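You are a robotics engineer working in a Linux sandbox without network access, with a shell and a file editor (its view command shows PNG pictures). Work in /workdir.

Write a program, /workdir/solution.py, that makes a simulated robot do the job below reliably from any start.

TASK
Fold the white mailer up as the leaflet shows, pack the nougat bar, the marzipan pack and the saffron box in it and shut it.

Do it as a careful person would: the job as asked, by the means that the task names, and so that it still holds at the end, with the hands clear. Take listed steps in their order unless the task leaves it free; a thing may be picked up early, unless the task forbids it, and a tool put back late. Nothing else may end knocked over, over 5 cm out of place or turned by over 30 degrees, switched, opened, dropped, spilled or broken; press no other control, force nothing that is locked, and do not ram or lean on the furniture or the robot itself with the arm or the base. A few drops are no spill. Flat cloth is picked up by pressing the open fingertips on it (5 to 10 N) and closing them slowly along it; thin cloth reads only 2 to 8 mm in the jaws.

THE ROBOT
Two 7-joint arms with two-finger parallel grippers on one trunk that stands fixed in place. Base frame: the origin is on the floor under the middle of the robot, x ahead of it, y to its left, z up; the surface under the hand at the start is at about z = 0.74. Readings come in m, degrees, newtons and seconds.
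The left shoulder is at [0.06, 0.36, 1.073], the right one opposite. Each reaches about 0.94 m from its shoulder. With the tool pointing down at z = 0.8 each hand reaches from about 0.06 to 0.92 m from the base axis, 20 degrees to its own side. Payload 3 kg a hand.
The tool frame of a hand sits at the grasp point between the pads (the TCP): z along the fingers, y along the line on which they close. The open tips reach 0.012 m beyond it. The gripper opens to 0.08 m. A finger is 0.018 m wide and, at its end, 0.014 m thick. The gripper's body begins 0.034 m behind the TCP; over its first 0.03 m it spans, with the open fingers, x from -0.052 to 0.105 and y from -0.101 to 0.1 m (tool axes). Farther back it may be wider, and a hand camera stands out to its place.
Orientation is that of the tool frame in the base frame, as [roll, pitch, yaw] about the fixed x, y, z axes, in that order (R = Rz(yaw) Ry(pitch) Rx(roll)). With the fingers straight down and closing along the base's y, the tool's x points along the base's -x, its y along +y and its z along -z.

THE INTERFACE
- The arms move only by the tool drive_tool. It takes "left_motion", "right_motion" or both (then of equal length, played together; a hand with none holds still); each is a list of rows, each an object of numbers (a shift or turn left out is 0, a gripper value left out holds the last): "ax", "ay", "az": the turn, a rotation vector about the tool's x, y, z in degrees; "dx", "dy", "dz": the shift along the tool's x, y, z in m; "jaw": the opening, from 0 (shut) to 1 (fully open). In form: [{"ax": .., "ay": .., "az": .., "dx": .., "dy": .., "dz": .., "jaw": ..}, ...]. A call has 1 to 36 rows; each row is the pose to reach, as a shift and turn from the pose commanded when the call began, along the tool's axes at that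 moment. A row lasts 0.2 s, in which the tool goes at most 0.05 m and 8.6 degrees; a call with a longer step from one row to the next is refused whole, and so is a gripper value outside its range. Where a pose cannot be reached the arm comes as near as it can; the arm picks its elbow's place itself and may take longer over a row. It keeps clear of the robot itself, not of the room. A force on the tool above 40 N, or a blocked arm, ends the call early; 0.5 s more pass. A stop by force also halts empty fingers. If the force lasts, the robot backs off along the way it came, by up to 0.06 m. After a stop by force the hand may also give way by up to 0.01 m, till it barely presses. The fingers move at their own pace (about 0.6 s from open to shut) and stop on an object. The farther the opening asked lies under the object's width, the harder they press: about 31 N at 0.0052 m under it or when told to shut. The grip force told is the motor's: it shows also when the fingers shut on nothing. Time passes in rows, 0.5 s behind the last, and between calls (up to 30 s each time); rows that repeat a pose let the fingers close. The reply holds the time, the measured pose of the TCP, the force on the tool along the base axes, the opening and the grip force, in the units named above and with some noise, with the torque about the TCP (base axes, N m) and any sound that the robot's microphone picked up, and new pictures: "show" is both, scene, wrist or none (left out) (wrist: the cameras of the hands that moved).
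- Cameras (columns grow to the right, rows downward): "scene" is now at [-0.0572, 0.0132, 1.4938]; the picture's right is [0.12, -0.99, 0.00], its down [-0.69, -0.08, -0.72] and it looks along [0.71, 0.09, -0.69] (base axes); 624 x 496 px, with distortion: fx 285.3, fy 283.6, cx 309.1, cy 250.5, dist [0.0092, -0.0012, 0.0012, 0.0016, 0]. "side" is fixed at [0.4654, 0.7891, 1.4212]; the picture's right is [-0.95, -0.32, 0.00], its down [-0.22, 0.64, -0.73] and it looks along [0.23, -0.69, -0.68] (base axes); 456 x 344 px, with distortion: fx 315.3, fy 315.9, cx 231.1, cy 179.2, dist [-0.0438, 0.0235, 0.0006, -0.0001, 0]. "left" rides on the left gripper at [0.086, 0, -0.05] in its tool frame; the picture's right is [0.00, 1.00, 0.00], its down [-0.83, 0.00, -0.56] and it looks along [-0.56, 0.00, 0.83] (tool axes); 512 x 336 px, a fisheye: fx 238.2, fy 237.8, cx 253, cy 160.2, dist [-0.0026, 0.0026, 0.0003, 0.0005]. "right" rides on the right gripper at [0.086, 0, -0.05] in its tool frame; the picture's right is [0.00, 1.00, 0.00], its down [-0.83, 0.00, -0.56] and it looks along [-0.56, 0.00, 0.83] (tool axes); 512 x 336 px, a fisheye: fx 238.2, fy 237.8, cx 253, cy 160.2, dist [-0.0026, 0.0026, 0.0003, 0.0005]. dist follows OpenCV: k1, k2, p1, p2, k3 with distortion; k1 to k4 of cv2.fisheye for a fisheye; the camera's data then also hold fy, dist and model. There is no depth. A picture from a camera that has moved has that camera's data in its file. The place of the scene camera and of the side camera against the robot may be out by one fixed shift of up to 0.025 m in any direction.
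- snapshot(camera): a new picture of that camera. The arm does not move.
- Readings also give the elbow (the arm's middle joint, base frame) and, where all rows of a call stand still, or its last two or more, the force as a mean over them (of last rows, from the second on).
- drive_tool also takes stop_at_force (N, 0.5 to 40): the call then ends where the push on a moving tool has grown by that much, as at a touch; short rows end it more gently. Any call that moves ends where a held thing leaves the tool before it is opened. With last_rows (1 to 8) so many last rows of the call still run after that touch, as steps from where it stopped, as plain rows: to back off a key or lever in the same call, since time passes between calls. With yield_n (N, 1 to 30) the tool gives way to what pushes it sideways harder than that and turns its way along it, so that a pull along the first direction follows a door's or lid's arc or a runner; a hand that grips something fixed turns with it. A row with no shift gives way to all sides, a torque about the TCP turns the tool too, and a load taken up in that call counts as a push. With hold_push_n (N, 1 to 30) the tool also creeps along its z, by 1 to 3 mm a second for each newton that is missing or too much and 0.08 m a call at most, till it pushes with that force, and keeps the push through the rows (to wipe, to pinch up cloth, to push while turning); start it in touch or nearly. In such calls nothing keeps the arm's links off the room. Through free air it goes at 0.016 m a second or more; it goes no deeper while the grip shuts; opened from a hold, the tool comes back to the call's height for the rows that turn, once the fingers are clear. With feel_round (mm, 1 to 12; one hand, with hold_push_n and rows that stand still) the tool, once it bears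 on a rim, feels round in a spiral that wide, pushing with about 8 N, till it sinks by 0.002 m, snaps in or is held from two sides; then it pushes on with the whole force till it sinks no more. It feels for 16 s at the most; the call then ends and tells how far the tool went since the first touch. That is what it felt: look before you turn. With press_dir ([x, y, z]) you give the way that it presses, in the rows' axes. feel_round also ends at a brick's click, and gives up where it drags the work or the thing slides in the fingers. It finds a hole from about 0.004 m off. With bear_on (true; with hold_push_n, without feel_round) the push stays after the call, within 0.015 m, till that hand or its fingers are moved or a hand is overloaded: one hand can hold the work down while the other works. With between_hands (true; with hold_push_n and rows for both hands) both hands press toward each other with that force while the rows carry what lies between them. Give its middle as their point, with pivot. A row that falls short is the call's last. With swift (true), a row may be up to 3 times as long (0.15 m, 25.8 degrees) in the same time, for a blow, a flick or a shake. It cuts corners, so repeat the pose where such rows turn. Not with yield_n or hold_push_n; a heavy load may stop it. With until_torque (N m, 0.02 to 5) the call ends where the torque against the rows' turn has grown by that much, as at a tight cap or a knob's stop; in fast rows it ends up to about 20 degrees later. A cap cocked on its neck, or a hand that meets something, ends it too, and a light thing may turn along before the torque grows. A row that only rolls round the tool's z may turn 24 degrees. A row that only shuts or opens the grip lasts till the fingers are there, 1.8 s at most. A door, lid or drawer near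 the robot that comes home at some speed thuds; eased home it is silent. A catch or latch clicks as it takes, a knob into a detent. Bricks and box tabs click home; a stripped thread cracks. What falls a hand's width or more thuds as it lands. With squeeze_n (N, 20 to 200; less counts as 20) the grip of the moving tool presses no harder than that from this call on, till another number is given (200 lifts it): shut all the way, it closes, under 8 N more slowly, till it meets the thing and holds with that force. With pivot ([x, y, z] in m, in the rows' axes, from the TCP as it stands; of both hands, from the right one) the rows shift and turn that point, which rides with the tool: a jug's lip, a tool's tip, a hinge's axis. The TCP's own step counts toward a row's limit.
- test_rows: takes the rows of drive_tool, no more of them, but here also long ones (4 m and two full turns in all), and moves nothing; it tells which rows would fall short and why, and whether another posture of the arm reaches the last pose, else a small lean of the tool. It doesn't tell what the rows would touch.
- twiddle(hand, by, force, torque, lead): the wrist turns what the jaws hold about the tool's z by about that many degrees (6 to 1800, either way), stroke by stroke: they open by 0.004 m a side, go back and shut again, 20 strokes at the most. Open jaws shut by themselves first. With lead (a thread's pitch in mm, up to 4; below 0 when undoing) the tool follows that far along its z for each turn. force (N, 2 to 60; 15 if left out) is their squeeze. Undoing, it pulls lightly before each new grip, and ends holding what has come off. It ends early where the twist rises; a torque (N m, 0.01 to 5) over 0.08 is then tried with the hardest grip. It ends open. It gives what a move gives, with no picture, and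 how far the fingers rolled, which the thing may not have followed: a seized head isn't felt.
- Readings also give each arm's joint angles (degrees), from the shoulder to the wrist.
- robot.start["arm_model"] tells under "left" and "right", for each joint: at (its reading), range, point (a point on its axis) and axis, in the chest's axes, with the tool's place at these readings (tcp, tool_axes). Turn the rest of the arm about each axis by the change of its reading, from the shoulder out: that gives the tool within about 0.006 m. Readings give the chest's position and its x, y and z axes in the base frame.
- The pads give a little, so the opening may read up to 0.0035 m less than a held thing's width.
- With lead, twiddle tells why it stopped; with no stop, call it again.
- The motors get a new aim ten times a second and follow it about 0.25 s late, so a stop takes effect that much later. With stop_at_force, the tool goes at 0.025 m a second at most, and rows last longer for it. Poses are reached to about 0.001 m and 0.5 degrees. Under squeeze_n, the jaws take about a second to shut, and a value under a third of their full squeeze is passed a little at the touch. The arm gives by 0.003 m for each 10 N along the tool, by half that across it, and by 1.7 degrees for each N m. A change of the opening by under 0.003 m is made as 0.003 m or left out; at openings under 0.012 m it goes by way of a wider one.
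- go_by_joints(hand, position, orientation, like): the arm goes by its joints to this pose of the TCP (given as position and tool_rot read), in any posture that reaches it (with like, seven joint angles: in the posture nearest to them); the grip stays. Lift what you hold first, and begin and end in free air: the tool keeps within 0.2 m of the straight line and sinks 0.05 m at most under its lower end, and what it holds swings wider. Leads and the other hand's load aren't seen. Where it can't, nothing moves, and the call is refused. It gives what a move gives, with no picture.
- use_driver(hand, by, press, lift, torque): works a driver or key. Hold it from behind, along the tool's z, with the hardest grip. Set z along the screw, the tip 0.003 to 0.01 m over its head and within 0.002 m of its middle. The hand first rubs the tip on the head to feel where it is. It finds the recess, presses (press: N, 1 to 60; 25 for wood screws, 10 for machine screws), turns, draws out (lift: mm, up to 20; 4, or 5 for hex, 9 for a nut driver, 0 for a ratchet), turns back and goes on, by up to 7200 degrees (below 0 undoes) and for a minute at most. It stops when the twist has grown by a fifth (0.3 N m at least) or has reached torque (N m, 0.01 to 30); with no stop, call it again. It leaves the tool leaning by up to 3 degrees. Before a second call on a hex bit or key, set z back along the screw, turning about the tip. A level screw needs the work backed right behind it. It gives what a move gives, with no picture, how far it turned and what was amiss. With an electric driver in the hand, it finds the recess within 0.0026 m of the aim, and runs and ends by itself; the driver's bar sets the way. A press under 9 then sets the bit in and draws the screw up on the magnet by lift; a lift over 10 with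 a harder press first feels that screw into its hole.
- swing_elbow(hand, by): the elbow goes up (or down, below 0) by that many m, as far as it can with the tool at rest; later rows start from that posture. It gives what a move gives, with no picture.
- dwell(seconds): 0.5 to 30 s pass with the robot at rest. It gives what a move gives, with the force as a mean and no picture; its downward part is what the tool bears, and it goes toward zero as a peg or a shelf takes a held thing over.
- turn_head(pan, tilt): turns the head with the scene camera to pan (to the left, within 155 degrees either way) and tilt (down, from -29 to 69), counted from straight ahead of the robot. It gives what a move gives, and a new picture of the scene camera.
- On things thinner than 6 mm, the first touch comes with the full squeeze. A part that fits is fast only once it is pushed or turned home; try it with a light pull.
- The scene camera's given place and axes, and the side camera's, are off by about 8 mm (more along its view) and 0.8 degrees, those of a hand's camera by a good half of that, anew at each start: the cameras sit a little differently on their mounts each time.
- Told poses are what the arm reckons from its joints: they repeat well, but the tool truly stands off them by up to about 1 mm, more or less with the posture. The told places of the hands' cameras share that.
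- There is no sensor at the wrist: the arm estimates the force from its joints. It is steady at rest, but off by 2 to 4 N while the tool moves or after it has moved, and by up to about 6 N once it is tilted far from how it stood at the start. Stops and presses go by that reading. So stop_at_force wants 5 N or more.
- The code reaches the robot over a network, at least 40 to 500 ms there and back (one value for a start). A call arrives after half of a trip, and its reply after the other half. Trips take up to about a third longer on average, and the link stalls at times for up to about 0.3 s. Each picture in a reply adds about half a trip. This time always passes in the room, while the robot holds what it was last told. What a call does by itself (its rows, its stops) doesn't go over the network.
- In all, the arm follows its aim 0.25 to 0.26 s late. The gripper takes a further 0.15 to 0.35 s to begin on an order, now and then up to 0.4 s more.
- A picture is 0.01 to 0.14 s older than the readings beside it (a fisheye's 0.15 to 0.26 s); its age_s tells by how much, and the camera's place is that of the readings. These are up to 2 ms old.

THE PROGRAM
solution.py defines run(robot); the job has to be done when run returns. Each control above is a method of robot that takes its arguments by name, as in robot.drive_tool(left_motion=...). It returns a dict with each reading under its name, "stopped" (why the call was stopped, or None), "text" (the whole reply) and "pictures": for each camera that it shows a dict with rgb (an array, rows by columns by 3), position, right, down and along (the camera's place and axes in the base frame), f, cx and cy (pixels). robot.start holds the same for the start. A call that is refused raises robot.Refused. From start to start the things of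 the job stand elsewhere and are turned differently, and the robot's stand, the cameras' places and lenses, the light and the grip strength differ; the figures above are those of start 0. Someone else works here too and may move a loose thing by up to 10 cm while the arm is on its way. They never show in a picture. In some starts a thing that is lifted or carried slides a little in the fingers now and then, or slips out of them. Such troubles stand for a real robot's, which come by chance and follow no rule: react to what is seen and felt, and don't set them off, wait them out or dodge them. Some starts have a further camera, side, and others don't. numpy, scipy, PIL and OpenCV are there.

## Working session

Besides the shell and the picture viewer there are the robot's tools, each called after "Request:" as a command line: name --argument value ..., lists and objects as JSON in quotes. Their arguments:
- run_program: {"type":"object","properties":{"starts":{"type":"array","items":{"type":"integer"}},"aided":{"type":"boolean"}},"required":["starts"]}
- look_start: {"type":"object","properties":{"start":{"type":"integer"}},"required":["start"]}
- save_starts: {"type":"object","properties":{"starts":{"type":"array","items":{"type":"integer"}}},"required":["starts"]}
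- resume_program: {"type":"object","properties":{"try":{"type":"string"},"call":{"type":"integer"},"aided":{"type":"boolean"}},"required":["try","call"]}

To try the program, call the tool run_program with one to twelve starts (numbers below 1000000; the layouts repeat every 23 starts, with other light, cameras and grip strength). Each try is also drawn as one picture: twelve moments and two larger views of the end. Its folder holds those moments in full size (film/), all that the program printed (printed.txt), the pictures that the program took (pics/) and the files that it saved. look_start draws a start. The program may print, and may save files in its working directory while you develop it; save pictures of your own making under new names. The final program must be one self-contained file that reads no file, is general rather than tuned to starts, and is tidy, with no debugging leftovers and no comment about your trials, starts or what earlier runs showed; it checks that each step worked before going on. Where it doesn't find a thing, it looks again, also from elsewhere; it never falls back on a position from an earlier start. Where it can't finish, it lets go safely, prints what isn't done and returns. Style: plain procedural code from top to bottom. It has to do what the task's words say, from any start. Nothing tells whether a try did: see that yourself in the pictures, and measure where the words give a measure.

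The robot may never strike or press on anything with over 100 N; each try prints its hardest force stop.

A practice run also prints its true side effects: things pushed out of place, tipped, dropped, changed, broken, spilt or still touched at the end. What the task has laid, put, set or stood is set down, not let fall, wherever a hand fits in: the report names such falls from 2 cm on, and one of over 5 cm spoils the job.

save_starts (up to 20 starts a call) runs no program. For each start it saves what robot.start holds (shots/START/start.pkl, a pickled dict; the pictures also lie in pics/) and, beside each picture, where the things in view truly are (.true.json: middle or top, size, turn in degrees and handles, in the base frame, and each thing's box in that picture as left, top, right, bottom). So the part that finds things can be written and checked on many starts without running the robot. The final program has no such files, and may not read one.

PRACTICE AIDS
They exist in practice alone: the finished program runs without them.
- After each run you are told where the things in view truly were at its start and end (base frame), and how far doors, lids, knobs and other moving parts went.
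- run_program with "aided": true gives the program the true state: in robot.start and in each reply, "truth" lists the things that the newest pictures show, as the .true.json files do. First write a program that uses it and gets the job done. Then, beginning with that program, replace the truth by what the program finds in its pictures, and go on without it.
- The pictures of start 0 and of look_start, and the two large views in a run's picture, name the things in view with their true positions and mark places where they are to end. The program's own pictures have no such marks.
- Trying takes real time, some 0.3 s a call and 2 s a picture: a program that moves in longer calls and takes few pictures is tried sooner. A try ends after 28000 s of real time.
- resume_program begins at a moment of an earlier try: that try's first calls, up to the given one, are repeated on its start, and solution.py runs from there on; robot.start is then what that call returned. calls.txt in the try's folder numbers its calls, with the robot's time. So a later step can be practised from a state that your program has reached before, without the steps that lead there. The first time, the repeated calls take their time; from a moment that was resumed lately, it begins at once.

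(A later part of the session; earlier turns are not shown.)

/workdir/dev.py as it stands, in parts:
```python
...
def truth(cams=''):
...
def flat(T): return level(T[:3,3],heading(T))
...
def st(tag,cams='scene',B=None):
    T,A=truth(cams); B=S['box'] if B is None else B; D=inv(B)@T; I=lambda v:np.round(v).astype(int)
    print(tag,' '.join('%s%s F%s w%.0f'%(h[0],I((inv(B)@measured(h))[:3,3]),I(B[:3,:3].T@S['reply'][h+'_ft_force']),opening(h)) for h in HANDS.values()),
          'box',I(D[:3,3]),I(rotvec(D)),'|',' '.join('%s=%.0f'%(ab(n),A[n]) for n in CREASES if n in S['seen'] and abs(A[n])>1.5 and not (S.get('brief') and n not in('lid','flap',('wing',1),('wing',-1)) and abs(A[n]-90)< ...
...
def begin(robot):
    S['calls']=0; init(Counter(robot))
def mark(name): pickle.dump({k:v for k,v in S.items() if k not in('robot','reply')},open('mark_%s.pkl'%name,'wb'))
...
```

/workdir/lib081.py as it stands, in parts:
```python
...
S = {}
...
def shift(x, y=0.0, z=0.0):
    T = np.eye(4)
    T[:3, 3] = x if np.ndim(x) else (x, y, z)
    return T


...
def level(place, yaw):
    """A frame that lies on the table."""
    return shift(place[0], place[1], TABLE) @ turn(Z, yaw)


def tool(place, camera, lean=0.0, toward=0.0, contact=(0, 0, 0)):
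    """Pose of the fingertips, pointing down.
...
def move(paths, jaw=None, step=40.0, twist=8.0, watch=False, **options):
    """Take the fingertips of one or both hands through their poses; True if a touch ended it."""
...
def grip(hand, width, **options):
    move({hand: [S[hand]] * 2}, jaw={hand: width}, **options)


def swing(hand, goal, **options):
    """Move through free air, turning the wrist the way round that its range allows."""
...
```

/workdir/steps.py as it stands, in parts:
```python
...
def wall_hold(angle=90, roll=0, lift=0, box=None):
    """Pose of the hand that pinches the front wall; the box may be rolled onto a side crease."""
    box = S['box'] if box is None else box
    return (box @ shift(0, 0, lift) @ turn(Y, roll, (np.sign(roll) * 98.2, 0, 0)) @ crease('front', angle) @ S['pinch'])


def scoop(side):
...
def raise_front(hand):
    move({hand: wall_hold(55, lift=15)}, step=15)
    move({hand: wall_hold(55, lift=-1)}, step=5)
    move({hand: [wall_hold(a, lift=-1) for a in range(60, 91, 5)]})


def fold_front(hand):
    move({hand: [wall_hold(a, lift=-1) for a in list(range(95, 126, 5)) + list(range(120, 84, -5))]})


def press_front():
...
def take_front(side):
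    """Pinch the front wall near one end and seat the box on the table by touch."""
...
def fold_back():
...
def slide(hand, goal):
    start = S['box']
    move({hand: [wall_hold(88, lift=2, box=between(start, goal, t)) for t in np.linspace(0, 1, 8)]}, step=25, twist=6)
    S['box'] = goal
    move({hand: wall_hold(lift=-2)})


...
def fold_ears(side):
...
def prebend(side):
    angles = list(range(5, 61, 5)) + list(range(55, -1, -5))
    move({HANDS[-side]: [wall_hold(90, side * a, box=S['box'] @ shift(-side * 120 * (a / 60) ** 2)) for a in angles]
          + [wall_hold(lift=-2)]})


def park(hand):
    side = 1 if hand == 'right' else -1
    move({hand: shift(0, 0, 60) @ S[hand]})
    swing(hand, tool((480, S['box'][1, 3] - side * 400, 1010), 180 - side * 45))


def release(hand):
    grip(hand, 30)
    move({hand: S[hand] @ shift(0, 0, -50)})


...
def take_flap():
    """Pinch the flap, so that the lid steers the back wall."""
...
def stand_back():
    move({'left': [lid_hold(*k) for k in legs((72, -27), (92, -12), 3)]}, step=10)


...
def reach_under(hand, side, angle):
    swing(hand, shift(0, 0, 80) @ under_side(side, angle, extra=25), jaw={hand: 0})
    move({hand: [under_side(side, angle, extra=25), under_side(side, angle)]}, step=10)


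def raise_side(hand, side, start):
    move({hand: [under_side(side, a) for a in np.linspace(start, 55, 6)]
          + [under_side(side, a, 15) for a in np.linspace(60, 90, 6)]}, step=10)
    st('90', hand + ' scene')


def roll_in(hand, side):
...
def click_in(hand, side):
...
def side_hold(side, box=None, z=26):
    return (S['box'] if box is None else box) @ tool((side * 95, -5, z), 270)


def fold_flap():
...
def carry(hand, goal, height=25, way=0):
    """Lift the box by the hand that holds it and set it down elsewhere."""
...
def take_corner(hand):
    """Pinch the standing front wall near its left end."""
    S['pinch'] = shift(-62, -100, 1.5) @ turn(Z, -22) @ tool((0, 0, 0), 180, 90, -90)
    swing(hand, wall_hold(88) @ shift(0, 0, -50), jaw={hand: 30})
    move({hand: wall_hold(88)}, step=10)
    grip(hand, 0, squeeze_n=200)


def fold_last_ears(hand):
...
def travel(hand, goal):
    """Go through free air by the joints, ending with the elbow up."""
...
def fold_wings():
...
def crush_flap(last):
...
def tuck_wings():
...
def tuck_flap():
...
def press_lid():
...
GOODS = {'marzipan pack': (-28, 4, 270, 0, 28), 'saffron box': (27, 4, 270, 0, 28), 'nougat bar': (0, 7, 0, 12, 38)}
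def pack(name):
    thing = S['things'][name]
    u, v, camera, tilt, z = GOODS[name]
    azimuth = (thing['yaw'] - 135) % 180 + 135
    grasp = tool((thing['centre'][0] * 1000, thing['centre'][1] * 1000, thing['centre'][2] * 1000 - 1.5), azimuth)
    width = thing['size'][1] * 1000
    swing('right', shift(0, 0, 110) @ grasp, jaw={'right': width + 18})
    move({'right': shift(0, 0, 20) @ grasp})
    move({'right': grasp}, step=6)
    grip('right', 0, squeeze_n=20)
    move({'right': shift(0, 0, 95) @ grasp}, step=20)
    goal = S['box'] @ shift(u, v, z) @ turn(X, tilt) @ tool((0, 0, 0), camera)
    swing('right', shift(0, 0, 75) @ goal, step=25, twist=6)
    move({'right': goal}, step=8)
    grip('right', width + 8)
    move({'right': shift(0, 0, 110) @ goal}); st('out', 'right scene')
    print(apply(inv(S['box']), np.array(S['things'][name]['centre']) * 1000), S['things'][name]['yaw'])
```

View /workdir/m.png

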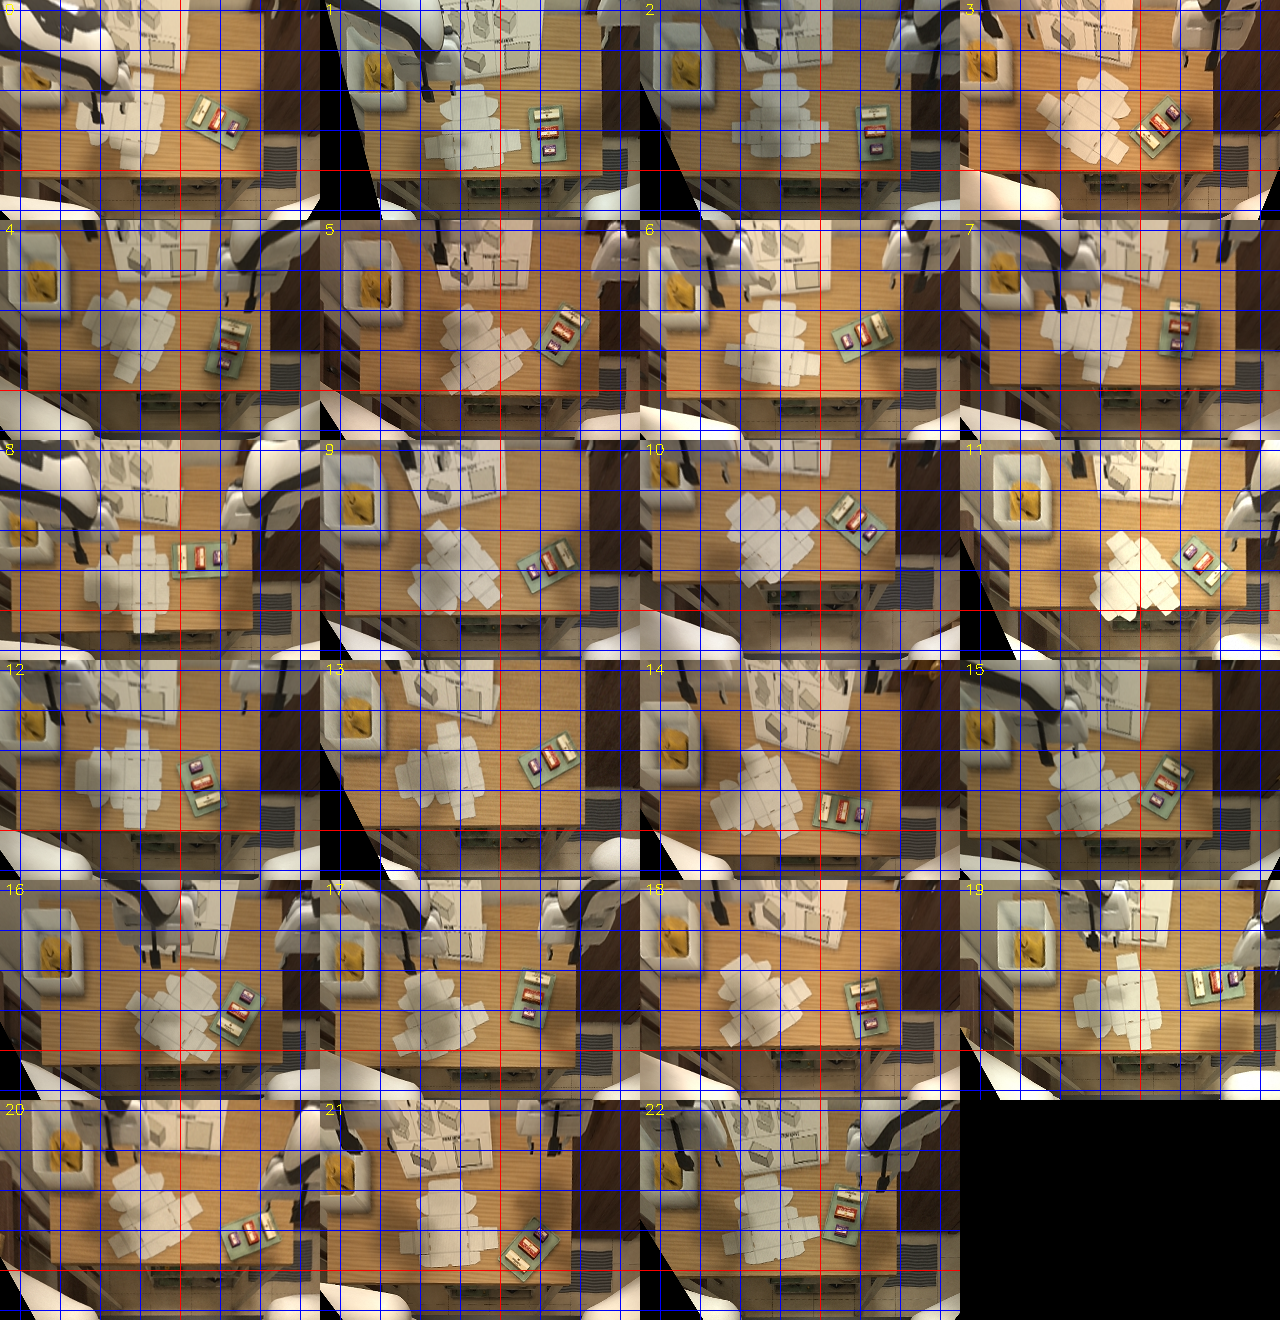

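```bash
cd /workdir && for r in 057 063 064 065 066 070; do echo "== $r"; sed -n '/^def run/,/^SAVED/p' runs/${r}_start2/solution.py | grep -v ^SAVED; done; cat runs/065_start2/printed.txt | cut -c1-230
```

```text
== 057
def run(robot):
    restore(robot)
    press_front(); st('pressed','right scene'); mark('pressed')
    take_front(1); st('taken','right scene'); mark('taken')
    fold_back(); move({'right':wall_hold(lift=-2)}); st('back','right scene'); mark('back')
    slide('right',level((530,110),-65)); fold_ears(-1); st('ears','right scene'); park('left'); prebend(-1); mark('prebent')
    slide('right',level((565,30),-15)); st('slid','right scene'); mark('slid')
    take_flap(); mark('held')
    release('right'); st('free','right scene'); mark('free')
    raise_side('right',-1); mark('raised')
    stand_back(); st('stood','right scene'); mark('stood')
    roll_in('right',-1); mark('rolled')
    click_in('right',-1); mark('shut')
    grip('right',40); st('open','right scene')

== 063
def run(robot):
    restore(robot); box=S['box']
    grip('right',16); grip('right',10.5)
    for z in (26,23,20,16):
        move({'right':box@tool((-93,-5,z),270)},step=1); print(z,sounds(),opening('right'),S['reply']['right_ft_force'])
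    move({'right':box@tool((-93,-5,29),270)}); print(sounds()); grip('right',30); print(sounds()); st('open','right scene')
    for w in (8.5,6):
        move({'right':box@tool((-93,-5,29),270)}); grip('right',16); grip('right',w); print(sounds(),opening('right'),S['reply']['right_finger_force']); st('w','right scene')
        move({'right':box@tool((-93,-5,15),270)},step=1); print(sounds(),opening('right')); st('down','right scene')
    move({'right':box@tool((-93,-5,29),270)}); grip('right',70); st('open','right scene'); mark('shut')

== 064
def run(robot):
    restore(robot)
    S['box']=flat(truth('right scene')[0])
    move({'right':side_hold(-1,z=27)},jaw={'right':25}); move({'right':side_hold(-1,z=23)},step=1.5); grip('right',0,squeeze_n=200); st('hold','right scene')
    fold_flap(); jt(); st('flap','left scene'); park('left'); mark('flap')
    carry('right',level((580,150),90)); st('turned','right scene'); jt(); release('right')
    S['box']=flat(truth('right scene')[0]); take_corner('right'); st('corner','right scene'); jt(); mark('corner')
    fold_last_ears('left'); jt(); mark('ears')

== 065
def run(robot):
    restore(robot)
    move({'left':shift(0,0,60)@S['left']})
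    travel('left',shift(0,0,110)@under_side(1,20,extra=25)); jt(); print(sounds()); print(S['left'][:3,3],(shift(0,0,110)@under_side(1,20,extra=25))[:3,3])
    S['box']=flat(truth('left scene')[0])
    move({'right':wall_hold(88,roll=-10)},twist=3); st('rolled','left scene')
    reach_under('left',1,21); st('under','left scene'); jt()
    move({'right':wall_hold(88,lift=-1)},twist=3); st('back','left scene')
    raise_side('left',1,21); jt(); mark('raised')
    roll_in('left',1); jt()
    click_in('left',1); mark('clicked')

== 066
def run(robot):
    restore(robot)
    move({'left':side_hold(1,z=28)},jaw={'left':25}); move({'left':side_hold(1,z=24)},step=1.5); grip('left',0,squeeze_n=200)
    release('right'); move({'right':shift(0,-150,60)@S['right']}); swing('right',tool((560,-270,950),200))
    carry('left',level((490,120),-90),way=90); st('turned','left scene'); jt(); release('left')
    move({'left':tool((470,330,1000),150)}); jt()
    S['box']=flat(truth('right scene')[0]); mark('turned')
    for name in GOODS: pack(name)
    move({'right':tool((480,-120,980),210)}); mark('packed')

== 070
def run(robot):
    restore(robot); S['brief']=1
    move({'left':side_hold(1,z=28)},jaw={'left':25}); move({'left':side_hold(1,z=25)},step=1.5); grip('left',0,squeeze_n=200)
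    release('right'); move({'right':shift(0,-150,60)@S['right']}); swing('right',tool((560,-270,950),200))
    carry('left',level((570,100),-90),way=90); st('turned','left scene'); release('left')
    move({'left':shift(0,80,100)@S['left']}); travel('left',tool((560,340,1000),130)); jt()
    S['box']=flat(truth('right scene')[0]); mark('turned')
    for name in GOODS:
        for k in range(3):
            try: pack(name); break
            except Trouble as e: print(name,e); truth('right scene')
    move({'right':tool((540,-120,980),210)}); mark('packed')
    S['box']=flat(truth('right scene')[0])
    fold_wings(); mark('wings')
    tuck_wings(); mark('tucked')

    [ -89   80   85  124  -66   70 -151] [  8  55  32  90 -10  31 -56]
[]
[586.3 410.7 877.3] [586.6 410.7 877. ]
rolled l[259  -4 137] F[1 0 0] w0 r[-71 -57  50] F[ 0  0 -1] w3 box [-2  0 17] [  0 -10   0] | FW=88 BW=89 lFE=90 lBE=90 lO=90 lT=82 lI=97 rFE=88
under l[236  -5  29] F[ 5 -1 -2] w0 r[-73 -58  49] F[-4  1 -2] w3 box [-6 -1 13] [ 0 -8  0] | FW=88 BW=89 lFE=90 lO=90 lT=82 lI=97 rFE=88 rBE=88 rO=4 rT=3 rI=3
    [ -82   81   72  122  -74   58 -150] [ -1  58  40  96  -6  24 -64]
back l[235  -5  29] F[ 3  1 -1] w0 r[-63 -58  46] F[-4  1  1] w3 box [-1  0  0] [0 0 0] | FW=88 BW=89 lFE=90 lBE=90 lO=90 lT=82 lI=97 rFE=88 rO=12 rT=8 rI=8
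90 l[108  -5 118] F[3 1 0] w0 r[-63 -57  45] F[-2  0  1] w3 box [0 0 0] [0 0 0] | FW=88 lFE=90 lO=90 lT=82 lI=97 rFE=89 rBE=89 rO=88 rT=6 rI=6
    [ -71   73   81  126  -71   62 -132] [  8  55  32  91 -10  30 -56]
down l[89 -6 30] F[0 2 1] w50 r[-62 -57  45] F[ 3 -1  1] w3 box [0 0 0] [0 0 0] | FW=88 lFE=90 lBE=90 lO=90 lT=82 lI=97 rFE=89 rBE=89 rO=89 rT=98 rI=47
    [ -56   71   70  121  -83   64 -120] [  8  55  32  91 -10  30 -56]
squeeze l[93 -5 30] F[-3  0  3] w20 r[-60 -57  45] F[4 0 2] w3 box [3 0 1] [ 0 -1 -1] | FW=88 lFE=90 lBE=90 lO=90 lT=82 lI=97 rFE=89 rBE=89 rO=89 rT=86 rI=80
rock l[95 -5 29] F[0 3 4] w10 r[-62 -57  45] F[0 1 1] w3 box [0 0 0] [0 0 0] | FW=88 lFE=90 lBE=90 lO=90 lT=82 lI=97 rFE=90 rBE=90 rO=90 rT=69 rI=110
[]
press l[95 -6 26] F[ 5  4 30] w10 r[-62 -57  45] F[ 0 -1  0] w3 box [0 0 0] [0 0 0] | FW=88 lFE=90 lBE=90 lO=90 lT=82 lI=97 rFE=90 rBE=90 rO=90 rT=69 rI=110
squeeze l[96 -5 28] F[ 2  0 -2] w9 r[-62 -57  45] F[1 0 2] w3 box [0 0 0] [0 0 0] | FW=88 lFE=90 lBE=90 lO=90 lT=82 lI=97 rFE=90 rBE=90 rO=90 rT=71 rI=109
['heard: click, click']
press l[95 -5 24] F[ 6  6 24] w10 r[-62 -57  45] F[ 0 -1  0] w3 box [0 0 0] [0 0 0] | FW=88 lFE=90 lBE=90 lO=90 lT=82 lI=97 rFE=90 rBE=90 rO=90 rT=90 rI=90
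```

```bash
cd /workdir && cat >> dev.py <<'E'
import builtins
def print(*a,**k):
    with open('log.txt','a') as f: builtins.print(S.get('calls',0),*a,file=f)
E
cat > t.py <<'E'
def run(robot):
    begin(robot); S['brief']=0
    S['box']=flat(S['tfloor']); scoop(1); st('scooped','right scene'); print(S['pinch'][:3,3])
    raise_front('right'); slide('right',level((570,80),-20)); fold_front('right'); st('folded','right scene')
    press_front(); st('pressed','right scene'); mark('pressed')
    take_front(1); st('taken','right scene')
    fold_back(); S['tangles']['lid']=-38; move({'right':wall_hold(lift=-2)}); st('back','right scene'); mark('back')
    slide('right',level((530,110),-65)); fold_ears(-1); st('ears','right scene'); park('left'); prebend(-1); st('prebent','right scene')
    slide('right',level((565,30),-15)); st('slid','right scene'); mark('slid')
    take_flap(); release('right'); st('free','right scene')
    reach_under('right',-1,17); raise_side('right',-1,17); stand_back(); st('stood','right scene')
    roll_in('right',-1); click_in('right',-1); mark('clicked1'); S['brief']=1
    S['box']=flat(truth('right scene')[0])
    move({'right':side_hold(-1,z=27)},jaw={'right':25}); move({'right':side_hold(-1,z=23)},step=1.5); grip('right',0,squeeze_n=200)
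    fold_flap(); park('left'); st('flap','right scene')
    carry('right',level((580,150),90)); release('right')
    S['box']=flat(truth('right scene')[0]); take_corner('right'); st('corner','right scene'); mark('corner')
    travel('left',S['box']@tool((230,40,160),270,20,0))
    fold_last_ears('left')
    move({'right':wall_hold(88,roll=-10)},twist=3); reach_under('left',1,21); move({'right':wall_hold(88,lift=-1)},twist=3)
    raise_side('left',1,21); roll_in('left',1); click_in('left',1); mark('clicked2')
    move({'left':side_hold(1,z=28)},jaw={'left':25}); move({'left':side_hold(1,z=25)},step=1.5); grip('left',0,squeeze_n=200)
    release('right'); move({'right':shift(0,-150,60)@S['right']}); swing('right',tool((560,-270,950),200))
    carry('left',level((570,100),-90),way=90); release('left')
    move({'left':shift(0,80,100)@S['left']}); travel('left',tool((560,340,1000),130))
    S['box']=flat(truth('right scene')[0]); mark('turned')
    for name in GOODS:
        for k in range(3):
            try: pack(name); break
            except Trouble as e: print(name,e); truth('right scene')
    move({'right':tool((540,-120,980),210)}); mark('packed')
    S['box']=flat(truth('right scene')[0])
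    fold_wings(); crush_flap(24); tuck_wings(); tuck_flap(); press_lid()
E
sed -i "s/move({'right': shift(0, 0, 95) @ grasp}, step=20)/move({'right': shift(0, 0, 95) @ grasp}, step=20, watch=True)/; s/swing('right', shift(0, 0, 75) @ goal, step=25, twist=6)/swing('right', shift(0, 0, 75) @ goal, step=25, twist=6, watch=True)/" steps.py; ./mk
```

```text
(no output)
```

Request:
run_program --starts '[25,18,20,4]' --aided true

```text
start 25: the program crashed; ended at 213 s after 159 calls; force stops 0; side effects: parcel flap is still touched; parcel left inner is still touched; picture: runs/082_start25/film.png
truly, at the start (base frame, m): white mailer middle [0.589, 0.194, 0.741], turned -89.0 degrees; nougat bar middle [0.673, -0.262, 0.754], turned -85.0 degrees; white mailer inside top [0.593, 0.194, 0.743], turned -89.0 degrees; marzipan pack middle [0.588, -0.269, 0.755], turned -85.0 degrees; saffron box middle [0.503, -0.277, 0.754], turned -85.0 degrees; white mailer front wall middle [0.5, 0.192, 0.741], turned to 0.0 degrees (shut 90.0, open 0.0); white mailer left front ear middle [0.498, 0.313, 0.741], turned to -0.0 degrees (shut 90.0, open 0.0); white mailer left outer wall middle [0.587, 0.326, 0.741], turned to -0.0 degrees (shut 90.0, open 0.0); white mailer left wall top middle [0.586, 0.363, 0.741], turned to 0.0 degrees (shut 90.0, open 0.0); white mailer back wall middle [0.68, 0.196, 0.741], turned to -0.0 degrees (shut 90.0, open 0.0); white mailer right front ear middle [0.503, 0.072, 0.741], turned to -0.0 degrees (shut 90.0, open 0.0); white mailer left back ear middle [0.676, 0.316, 0.741], turned to 0.0 degrees (shut 90.0, open 0.0); white mailer right outer wall middle [0.592, 0.062, 0.741], turned to -0.0 degrees (shut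 90.0, open 0.0); white mailer left inner wall middle [0.585, 0.399, 0.741], turned to 0.0 degrees (shut 90.0, open 0.0); white mailer right back ear middle [0.681, 0.076, 0.741], turned to 0.0 degrees (shut 90.0, open 0.0); white mailer right wall top middle [0.593, 0.026, 0.741], turned to 0.0 degrees (shut 90.0, open 0.0)
truly, at the end (base frame, m): white mailer middle [0.564, 0.024, 0.743], turned -15.0 degrees; nougat bar middle [0.673, -0.262, 0.754], turned -85.0 degrees; white mailer inside top [0.565, 0.028, 0.745], turned -15.0 degrees; marzipan pack middle [0.588, -0.269, 0.755], turned -85.0 degrees; saffron box middle [0.503, -0.277, 0.754], turned -85.0 degrees; white mailer left outer wall middle [0.469, 0.049, 0.778], turned to 89.6 degrees (shut 90.0, open 0.0); white mailer left inner wall middle [0.479, 0.046, 0.782], turned to 110.0 degrees (shut 90.0, open 0.0); white mailer left back ear middle [0.48, 0.078, 0.777], turned to 89.5 degrees (shut 90.0, open 0.0); white mailer left wall top middle [0.471, 0.047, 0.813], turned to 60.6 degrees (shut 90.0, open 0.0); white mailer left front ear middle [0.463, 0.013, 0.778], turned to 89.4 degrees (shut 90.0, open 0.0); white mailer tuck flap middle [0.587, 0.106, 0.948], turned to 2.8 degrees (shut 90.0, open 0.0); white mailer left lid wing middle [0.474, 0.118, 0.866], turned to 0.5 degrees (shut 90.0, open 0.0); white mailer back wall middle [0.578, 0.078, 0.778], turned to 89.7 degrees (shut 90.0, open 0.0); white mailer front wall middle [0.548, -0.036, 0.775], turned to 81.9 degrees (shut 90.0, open 0.0); white mailer lid middle [0.582, 0.089, 0.865], turned to -13.7 degrees (shut 90.0, open 0.0); white mailer right lid wing middle [0.69, 0.06, 0.864], turned to 0.1 degrees (shut 90.0, open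 0.0)
truly, parts that move: white mailer front wall turns from 90 (shut) to 0 (open) degrees: 0 at the start, 0 to 144.7 on the way, 81.9 at the end; white mailer left front ear turns from 90 (shut) to 0 (open) degrees: -0 at the start, -17.4 to 151.4 on the way, 89.4 at the end; white mailer left outer wall turns from 90 (shut) to 0 (open) degrees: -0 at the start, -0.3 to 90.3 on the way, 89.6 at the end; white mailer left wall top turns from 90 (shut) to 0 (open) degrees: 0 at the start, 0 to 72 on the way, 60.6 at the end; white mailer back wall turns from 90 (shut) to 0 (open) degrees: -0 at the start, -0 to 126.4 on the way, 89.7 at the end; white mailer right front ear turns from 90 (shut) to 0 (open) degrees: -0 at the start, -17.4 to -0 on the way, -4.8 at the end; white mailer left back ear turns from 90 (shut) to 0 (open) degrees: 0 at the start, 0 to 122.8 on the way, 89.5 at the end; white mailer right outer wall turns from 90 (shut) to 0 (open) degrees: -0 at the start, -0.3 to 6.7 on the way, 0.6 at the end
Traceback (most recent call last):
  File "solution.py", line 713, in run
    roll_in('right',-1); click_in('right',-1); mark('clicked1'); S['brief']=1
                         ~~~~~~~~^^^^^^^^^^^^
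  File "solution.py", line 502, in click_in
    raise Trouble('no click')
<run_path>.Trouble: no click

start 18: the program ran to its end; ended at 638 s after 418 calls; force stops 0; side effects: none; picture: runs/082_start18/film.png
truly, at the start (base frame, m): white mailer middle [0.581, 0.266, 0.741], turned -57.0 degrees; nougat bar middle [0.676, -0.208, 0.754], turned -78.0 degrees; white mailer inside top [0.584, 0.268, 0.743], turned -57.0 degrees; marzipan pack middle [0.593, -0.225, 0.755], turned -78.0 degrees; saffron box middle [0.51, -0.243, 0.754], turned -78.0 degrees; white mailer front wall middle [0.506, 0.218, 0.741], turned to 0.0 degrees (shut 90.0, open 0.0); white mailer back wall middle [0.657, 0.315, 0.741], turned to -0.0 degrees (shut 90.0, open 0.0); white mailer right outer wall middle [0.652, 0.155, 0.741], turned to -0.0 degrees (shut 90.0, open 0.0); white mailer right front ear middle [0.571, 0.117, 0.741], turned to -0.0 degrees (shut 90.0, open 0.0); goods tray middle [0.593, -0.225, 0.746], turned -78.0 degrees; white mailer left outer wall middle [0.51, 0.377, 0.741], turned to -0.0 degrees (shut 90.0, open 0.0); white mailer right back ear middle [0.72, 0.213, 0.741], turned to 0.0 degrees (shut 90.0, open 0.0); white mailer left front ear middle [0.442, 0.319, 0.741], turned to -0.0 degrees (shut 90.0, open 0.0); white mailer right wall top middle [0.672, 0.124, 0.741], turned to 0.0 degrees (shut 90.0, open 0.0); white mailer left back ear middle [0.591, 0.415, 0.741], turned to 0.0 degrees (shut 90.0, open 0.0); white mailer left wall top middle [0.49, 0.408, 0.741], turned to 0.0 degrees (shut 90.0, open 0.0)
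truly, at the end (base frame, m): white mailer middle [0.572, 0.101, 0.741], turned -91.0 degrees; nougat bar middle [0.578, 0.101, 0.769], turned -92.0 degrees; white mailer inside top [0.576, 0.101, 0.743], turned -91.0 degrees; marzipan pack middle [0.573, 0.13, 0.752], turned 179.0 degrees; white mailer lid middle [0.572, 0.101, 0.807], turned to 90.6 degrees (shut 90.0, open 0.0); white mailer tuck flap middle [0.518, 0.102, 0.775], turned to 89.0 degrees (shut 90.0, open 0.0); white mailer front wall middle [0.515, 0.102, 0.775], turned to 89.3 degrees (shut 90.0, open 0.0); white mailer left wall top middle [0.574, 0.196, 0.808], turned to 91.7 degrees (shut 90.0, open 0.0); white mailer right wall top middle [0.571, 0.006, 0.808], turned to 91.2 degrees (shut 90.0, open 0.0); white mailer left lid wing middle [0.575, 0.189, 0.782], turned to 89.1 degrees (shut 90.0, open 0.0); white mailer right lid wing middle [0.572, 0.014, 0.782], turned to 89.1 degrees (shut 90.0, open 0.0); white mailer back wall middle [0.628, 0.1, 0.775], turned to 91.1 degrees (shut 90.0, open 0.0); white mailer left front ear middle [0.542, 0.197, 0.774], turned to 89.5 degrees (shut 90.0, open 0.0); white mailer right front ear middle [0.539, 0.007, 0.774], turned to 89.5 degrees (shut 90.0, open 0.0); white mailer left inner wall middle [0.574, 0.193, 0.775], turned to 87.7 degrees (shut 90.0, open 0.0); white mailer right inner wall middle [0.571, 0.01, 0.775], turned to 88.2 degrees (shut 90.0, open 0.0)
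truly, parts that move: white mailer front wall turns from 90 (shut) to 0 (open) degrees: 0 at the start, 0 to 152 on the way, 89.3 at the end; white mailer back wall turns from 90 (shut) to 0 (open) degrees: -0 at the start, -0 to 127.3 on the way, 91.1 at the end; white mailer right outer wall turns from 90 (shut) to 0 (open) degrees: -0 at the start, -0 to 90.4 on the way, 89.6 at the end; white mailer right front ear turns from 90 (shut) to 0 (open) degrees: -0 at the start, -39.9 to 172 on the way, 89.5 at the end; white mailer left outer wall turns from 90 (shut) to 0 (open) degrees: -0 at the start, -0 to 90.2 on the way, 89.6 at the end; white mailer right back ear turns from 90 (shut) to 0 (open) degrees: 0 at the start, 0 to 172 on the way, 89.5 at the end; white mailer left front ear turns from 90 (shut) to 0 (open) degrees: -0 at the start, -39.9 to 157.4 on the way, 89.5 at the end; white mailer right wall top turns from 90 (shut) to 0 (open) degrees: 0 at the start, 0 to 98.1 on the way, 91.2 at the end

start 20: the program crashed; ended at 24 s after 10 calls; force stops 0; side effects: parcel front is still touched; parcel lid is still touched; picture: runs/082_start20/film.png
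truly, at the start (base frame, m): white mailer middle [0.598, 0.124, 0.741], turned -61.0 degrees; nougat bar middle [0.583, -0.415, 0.754], turned -159.0 degrees; white mailer inside top [0.601, 0.126, 0.743], turned -61.0 degrees; marzipan pack middle [0.552, -0.336, 0.755], turned -159.0 degrees; saffron box middle [0.521, -0.256, 0.754], turned -159.0 degrees; white mailer left outer wall middle [0.534, 0.239, 0.741], turned to -0.0 degrees (shut 90.0, open 0.0); white mailer back wall middle [0.676, 0.167, 0.741], turned to -0.0 degrees (shut 90.0, open 0.0); white mailer left back ear middle [0.617, 0.272, 0.741], turned to 0.0 degrees (shut 90.0, open 0.0); white mailer left wall top middle [0.516, 0.272, 0.741], turned to 0.0 degrees (shut 90.0, open 0.0); white mailer front wall middle [0.519, 0.08, 0.741], turned to 0.0 degrees (shut 90.0, open 0.0); white mailer left front ear middle [0.462, 0.186, 0.741], turned to -0.0 degrees (shut 90.0, open 0.0); goods tray middle [0.552, -0.336, 0.746], turned -159.0 degrees; white mailer left inner wall middle [0.498, 0.303, 0.741], turned to 0.0 degrees (shut 90.0, open 0.0); white mailer left lid wing middle [0.7, 0.308, 0.741], turned to 0.0 degrees (shut 90.0, open 0.0); white mailer lid middle [0.754, 0.21, 0.741], turned to -0.0 degrees (shut 90.0, open 0.0); white mailer right back ear middle [0.733, 0.062, 0.741], turned to 0.0 degrees (shut 90.0, open 0.0)
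truly, at the end (base frame, m): white mailer middle [0.607, 0.129, 0.765], turned -61.0 degrees; nougat bar middle [0.583, -0.415, 0.754], turned -159.0 degrees; white mailer inside top [0.61, 0.131, 0.765], turned -61.0 degrees; marzipan pack middle [0.552, -0.336, 0.755], turned -159.0 degrees; saffron box middle [0.521, -0.256, 0.754], turned -159.0 degrees; white mailer lid middle [0.759, 0.213, 0.741], turned to 0.6 degrees (shut 90.0, open 0.0); white mailer front wall middle [0.538, 0.091, 0.807], turned to 12.8 degrees (shut 90.0, open 0.0); white mailer right lid wing middle [0.813, 0.115, 0.742], turned to 0.1 degrees (shut 90.0, open 0.0); white mailer back wall middle [0.681, 0.17, 0.742], turned to 23.0 degrees (shut 90.0, open 0.0); white mailer right front ear middle [0.597, -0.014, 0.807], turned to 0.0 degrees (shut 90.0, open 0.0); white mailer tuck flap middle [0.833, 0.254, 0.742], turned to 0.0 degrees (shut 90.0, open 0.0); white mailer right back ear middle [0.738, 0.064, 0.742], turned to 0.0 degrees (shut 90.0, open 0.0); white mailer right outer wall middle [0.671, 0.013, 0.765], turned to -0.0 degrees (shut 90.0, open 0.0); white mailer left lid wing middle [0.704, 0.311, 0.742], turned to 0.0 degrees (shut 90.0, open 0.0); white mailer left front ear middle [0.481, 0.196, 0.807], turned to 0.0 degrees (shut 90.0, open 0.0); white mailer right wall top middle [0.688, -0.019, 0.765], turned to -0.0 degrees (shut 90.0, open 0.0)
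truly, parts that move: white mailer left outer wall turns from 90 (shut) to 0 (open) degrees: -0 at the start, -0 to -0 on the way, -0 at the end; white mailer back wall turns from 90 (shut) to 0 (open) degrees: -0 at the start, -0 to 23 on the way, 23 at the end; white mailer left back ear turns from 90 (shut) to 0 (open) degrees: 0 at the start, 0 to 0 on the way, 0 at the end; white mailer left wall top turns from 90 (shut) to 0 (open) degrees: 0 at the start, 0 to 0 on the way, 0 at the end; white mailer front wall turns from 90 (shut) to 0 (open) degrees: 0 at the start, 0 to 12.8 on the way, 12.8 at the end; white mailer left front ear turns from 90 (shut) to 0 (open) degrees: -0 at the start, -0 to -0 on the way, 0 at the end; white mailer left inner wall turns from 90 (shut) to 0 (open) degrees: 0 at the start, 0 to 0 on the way, 0 at the end; white mailer left lid wing turns from 90 (shut) to 0 (open) degrees: 0 at the start, 0 to 0 on the way, 0 at the end
Traceback (most recent call last):
  File "solution.py", line 704, in run
    S['box']=flat(S['tfloor']); scoop(1); st('scooped','right scene'); print(S['pinch'][:3,3])
                                ~~~~~^^^
  File "solution.py", line 293, in scoop
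    move({hand: [arc(a) for a in np.r_[np.arange(-0.3, 10, 0.7), np.arange(11, 39, 1.3)]]})
    ~~~~^^^^^^^^^^^^^^^^^^^^^^^^^^^^^^^^^^^^^^^^^^^^^^^^^^^^^^^^^^^^^^^^^^^^^^^^^^^^^^^^^^^
  File "solution.py", line 173, in move
    raise Trouble(short[0] if short else stop)
<run_path>.Trouble: right hand out of reach, approached as far as the arm can: row 32 (row 32: the arm would meet the other arm; short by 0.005 m and 0.0 degrees)

start 4: the program crashed; ended at 258 s after 162 calls; force stops 0; side effects: parcel flap is still touched; picture: runs/082_start4/film.png
truly, at the start (base frame, m): white mailer middle [0.636, 0.171, 0.741], turned -25.0 degrees; nougat bar middle [0.652, -0.266, 0.754], turned -105.0 degrees; white mailer inside top [0.638, 0.175, 0.743], turned -25.0 degrees; marzipan pack middle [0.57, -0.244, 0.755], turned -105.0 degrees; saffron box middle [0.488, -0.222, 0.754], turned -105.0 degrees; goods tray middle [0.57, -0.244, 0.746], turned -105.0 degrees; white mailer back wall middle [0.674, 0.253, 0.741], turned to -0.0 degrees (shut 90.0, open 0.0); white mailer left outer wall middle [0.516, 0.227, 0.741], turned to -0.0 degrees (shut 90.0, open 0.0); white mailer left back ear middle [0.564, 0.302, 0.741], turned to 0.0 degrees (shut 90.0, open 0.0); white mailer front wall middle [0.598, 0.09, 0.741], turned to 0.0 degrees (shut 90.0, open 0.0); white mailer left wall top middle [0.483, 0.242, 0.741], turned to 0.0 degrees (shut 90.0, open 0.0); white mailer left front ear middle [0.49, 0.141, 0.741], turned to -0.0 degrees (shut 90.0, open 0.0); white mailer lid middle [0.711, 0.333, 0.741], turned to -0.0 degrees (shut 90.0, open 0.0); white mailer right outer wall middle [0.756, 0.116, 0.741], turned to -0.0 degrees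 (shut 90.0, open 0.0); white mailer right back ear middle [0.782, 0.201, 0.741], turned to 0.0 degrees (shut 90.0, open 0.0); white mailer left inner wall middle [0.45, 0.257, 0.741], turned to 0.0 degrees (shut 90.0, open 0.0)
truly, at the end (base frame, m): white mailer middle [0.567, 0.022, 0.743], turned -15.0 degrees; nougat bar middle [0.652, -0.266, 0.754], turned -105.0 degrees; white mailer inside top [0.568, 0.026, 0.744], turned -15.0 degrees; marzipan pack middle [0.57, -0.244, 0.755], turned -105.0 degrees; saffron box middle [0.488, -0.222, 0.754], turned -105.0 degrees; white mailer left outer wall middle [0.472, 0.047, 0.777], turned to 89.7 degrees (shut 90.0, open 0.0); white mailer left inner wall middle [0.479, 0.045, 0.779], turned to 102.3 degrees (shut 90.0, open 0.0); white mailer left back ear middle [0.483, 0.076, 0.775], turned to 89.5 degrees (shut 90.0, open 0.0); white mailer left wall top middle [0.475, 0.045, 0.811], turned to 76.9 degrees (shut 90.0, open 0.0); white mailer left front ear middle [0.466, 0.012, 0.778], turned to 89.5 degrees (shut 90.0, open 0.0); white mailer tuck flap middle [0.59, 0.105, 0.946], turned to 3.7 degrees (shut 90.0, open 0.0); white mailer left lid wing middle [0.477, 0.116, 0.864], turned to -0.5 degrees (shut 90.0, open 0.0); white mailer back wall middle [0.581, 0.076, 0.777], turned to 90.9 degrees (shut 90.0, open 0.0); white mailer lid middle [0.585, 0.087, 0.864], turned to -14.9 degrees (shut 90.0, open 0.0); white mailer front wall middle [0.552, -0.037, 0.775], turned to 83.0 degrees (shut 90.0, open 0.0); white mailer right lid wing middle [0.693, 0.059, 0.863], turned to 0.1 degrees (shut 90.0, open 0.0)
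truly, parts that move: white mailer back wall turns from 90 (shut) to 0 (open) degrees: -0 at the start, -0 to 128.2 on the way, 90.9 at the end; white mailer left outer wall turns from 90 (shut) to 0 (open) degrees: -0 at the start, -0.1 to 90.4 on the way, 89.7 at the end; white mailer left back ear turns from 90 (shut) to 0 (open) degrees: 0 at the start, 0 to 122.4 on the way, 89.5 at the end; white mailer front wall turns from 90 (shut) to 0 (open) degrees: 0 at the start, 0 to 144.8 on the way, 83 at the end; white mailer left wall top turns from 90 (shut) to 0 (open) degrees: 0 at the start, 0 to 77.4 on the way, 76.9 at the end; white mailer left front ear turns from 90 (shut) to 0 (open) degrees: -0 at the start, -17.7 to 151.3 on the way, 89.5 at the end; white mailer lid turns from 90 (shut) to 0 (open) degrees: -0 at the start, -81.7 to 6.8 on the way, -14.9 at the end; white mailer right outer wall turns from 90 (shut) to 0 (open) degrees: -0 at the start, -0.1 to 4.5 on the way, 1 at the end
Traceback (most recent call last):
  File "solution.py", line 713, in run
    roll_in('right',-1); click_in('right',-1); mark('clicked1'); S['brief']=1
                         ~~~~~~~~^^^^^^^^^^^^
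  File "solution.py", line 502, in click_in
    raise Trouble('no click')
<run_path>.Trouble: no click
```

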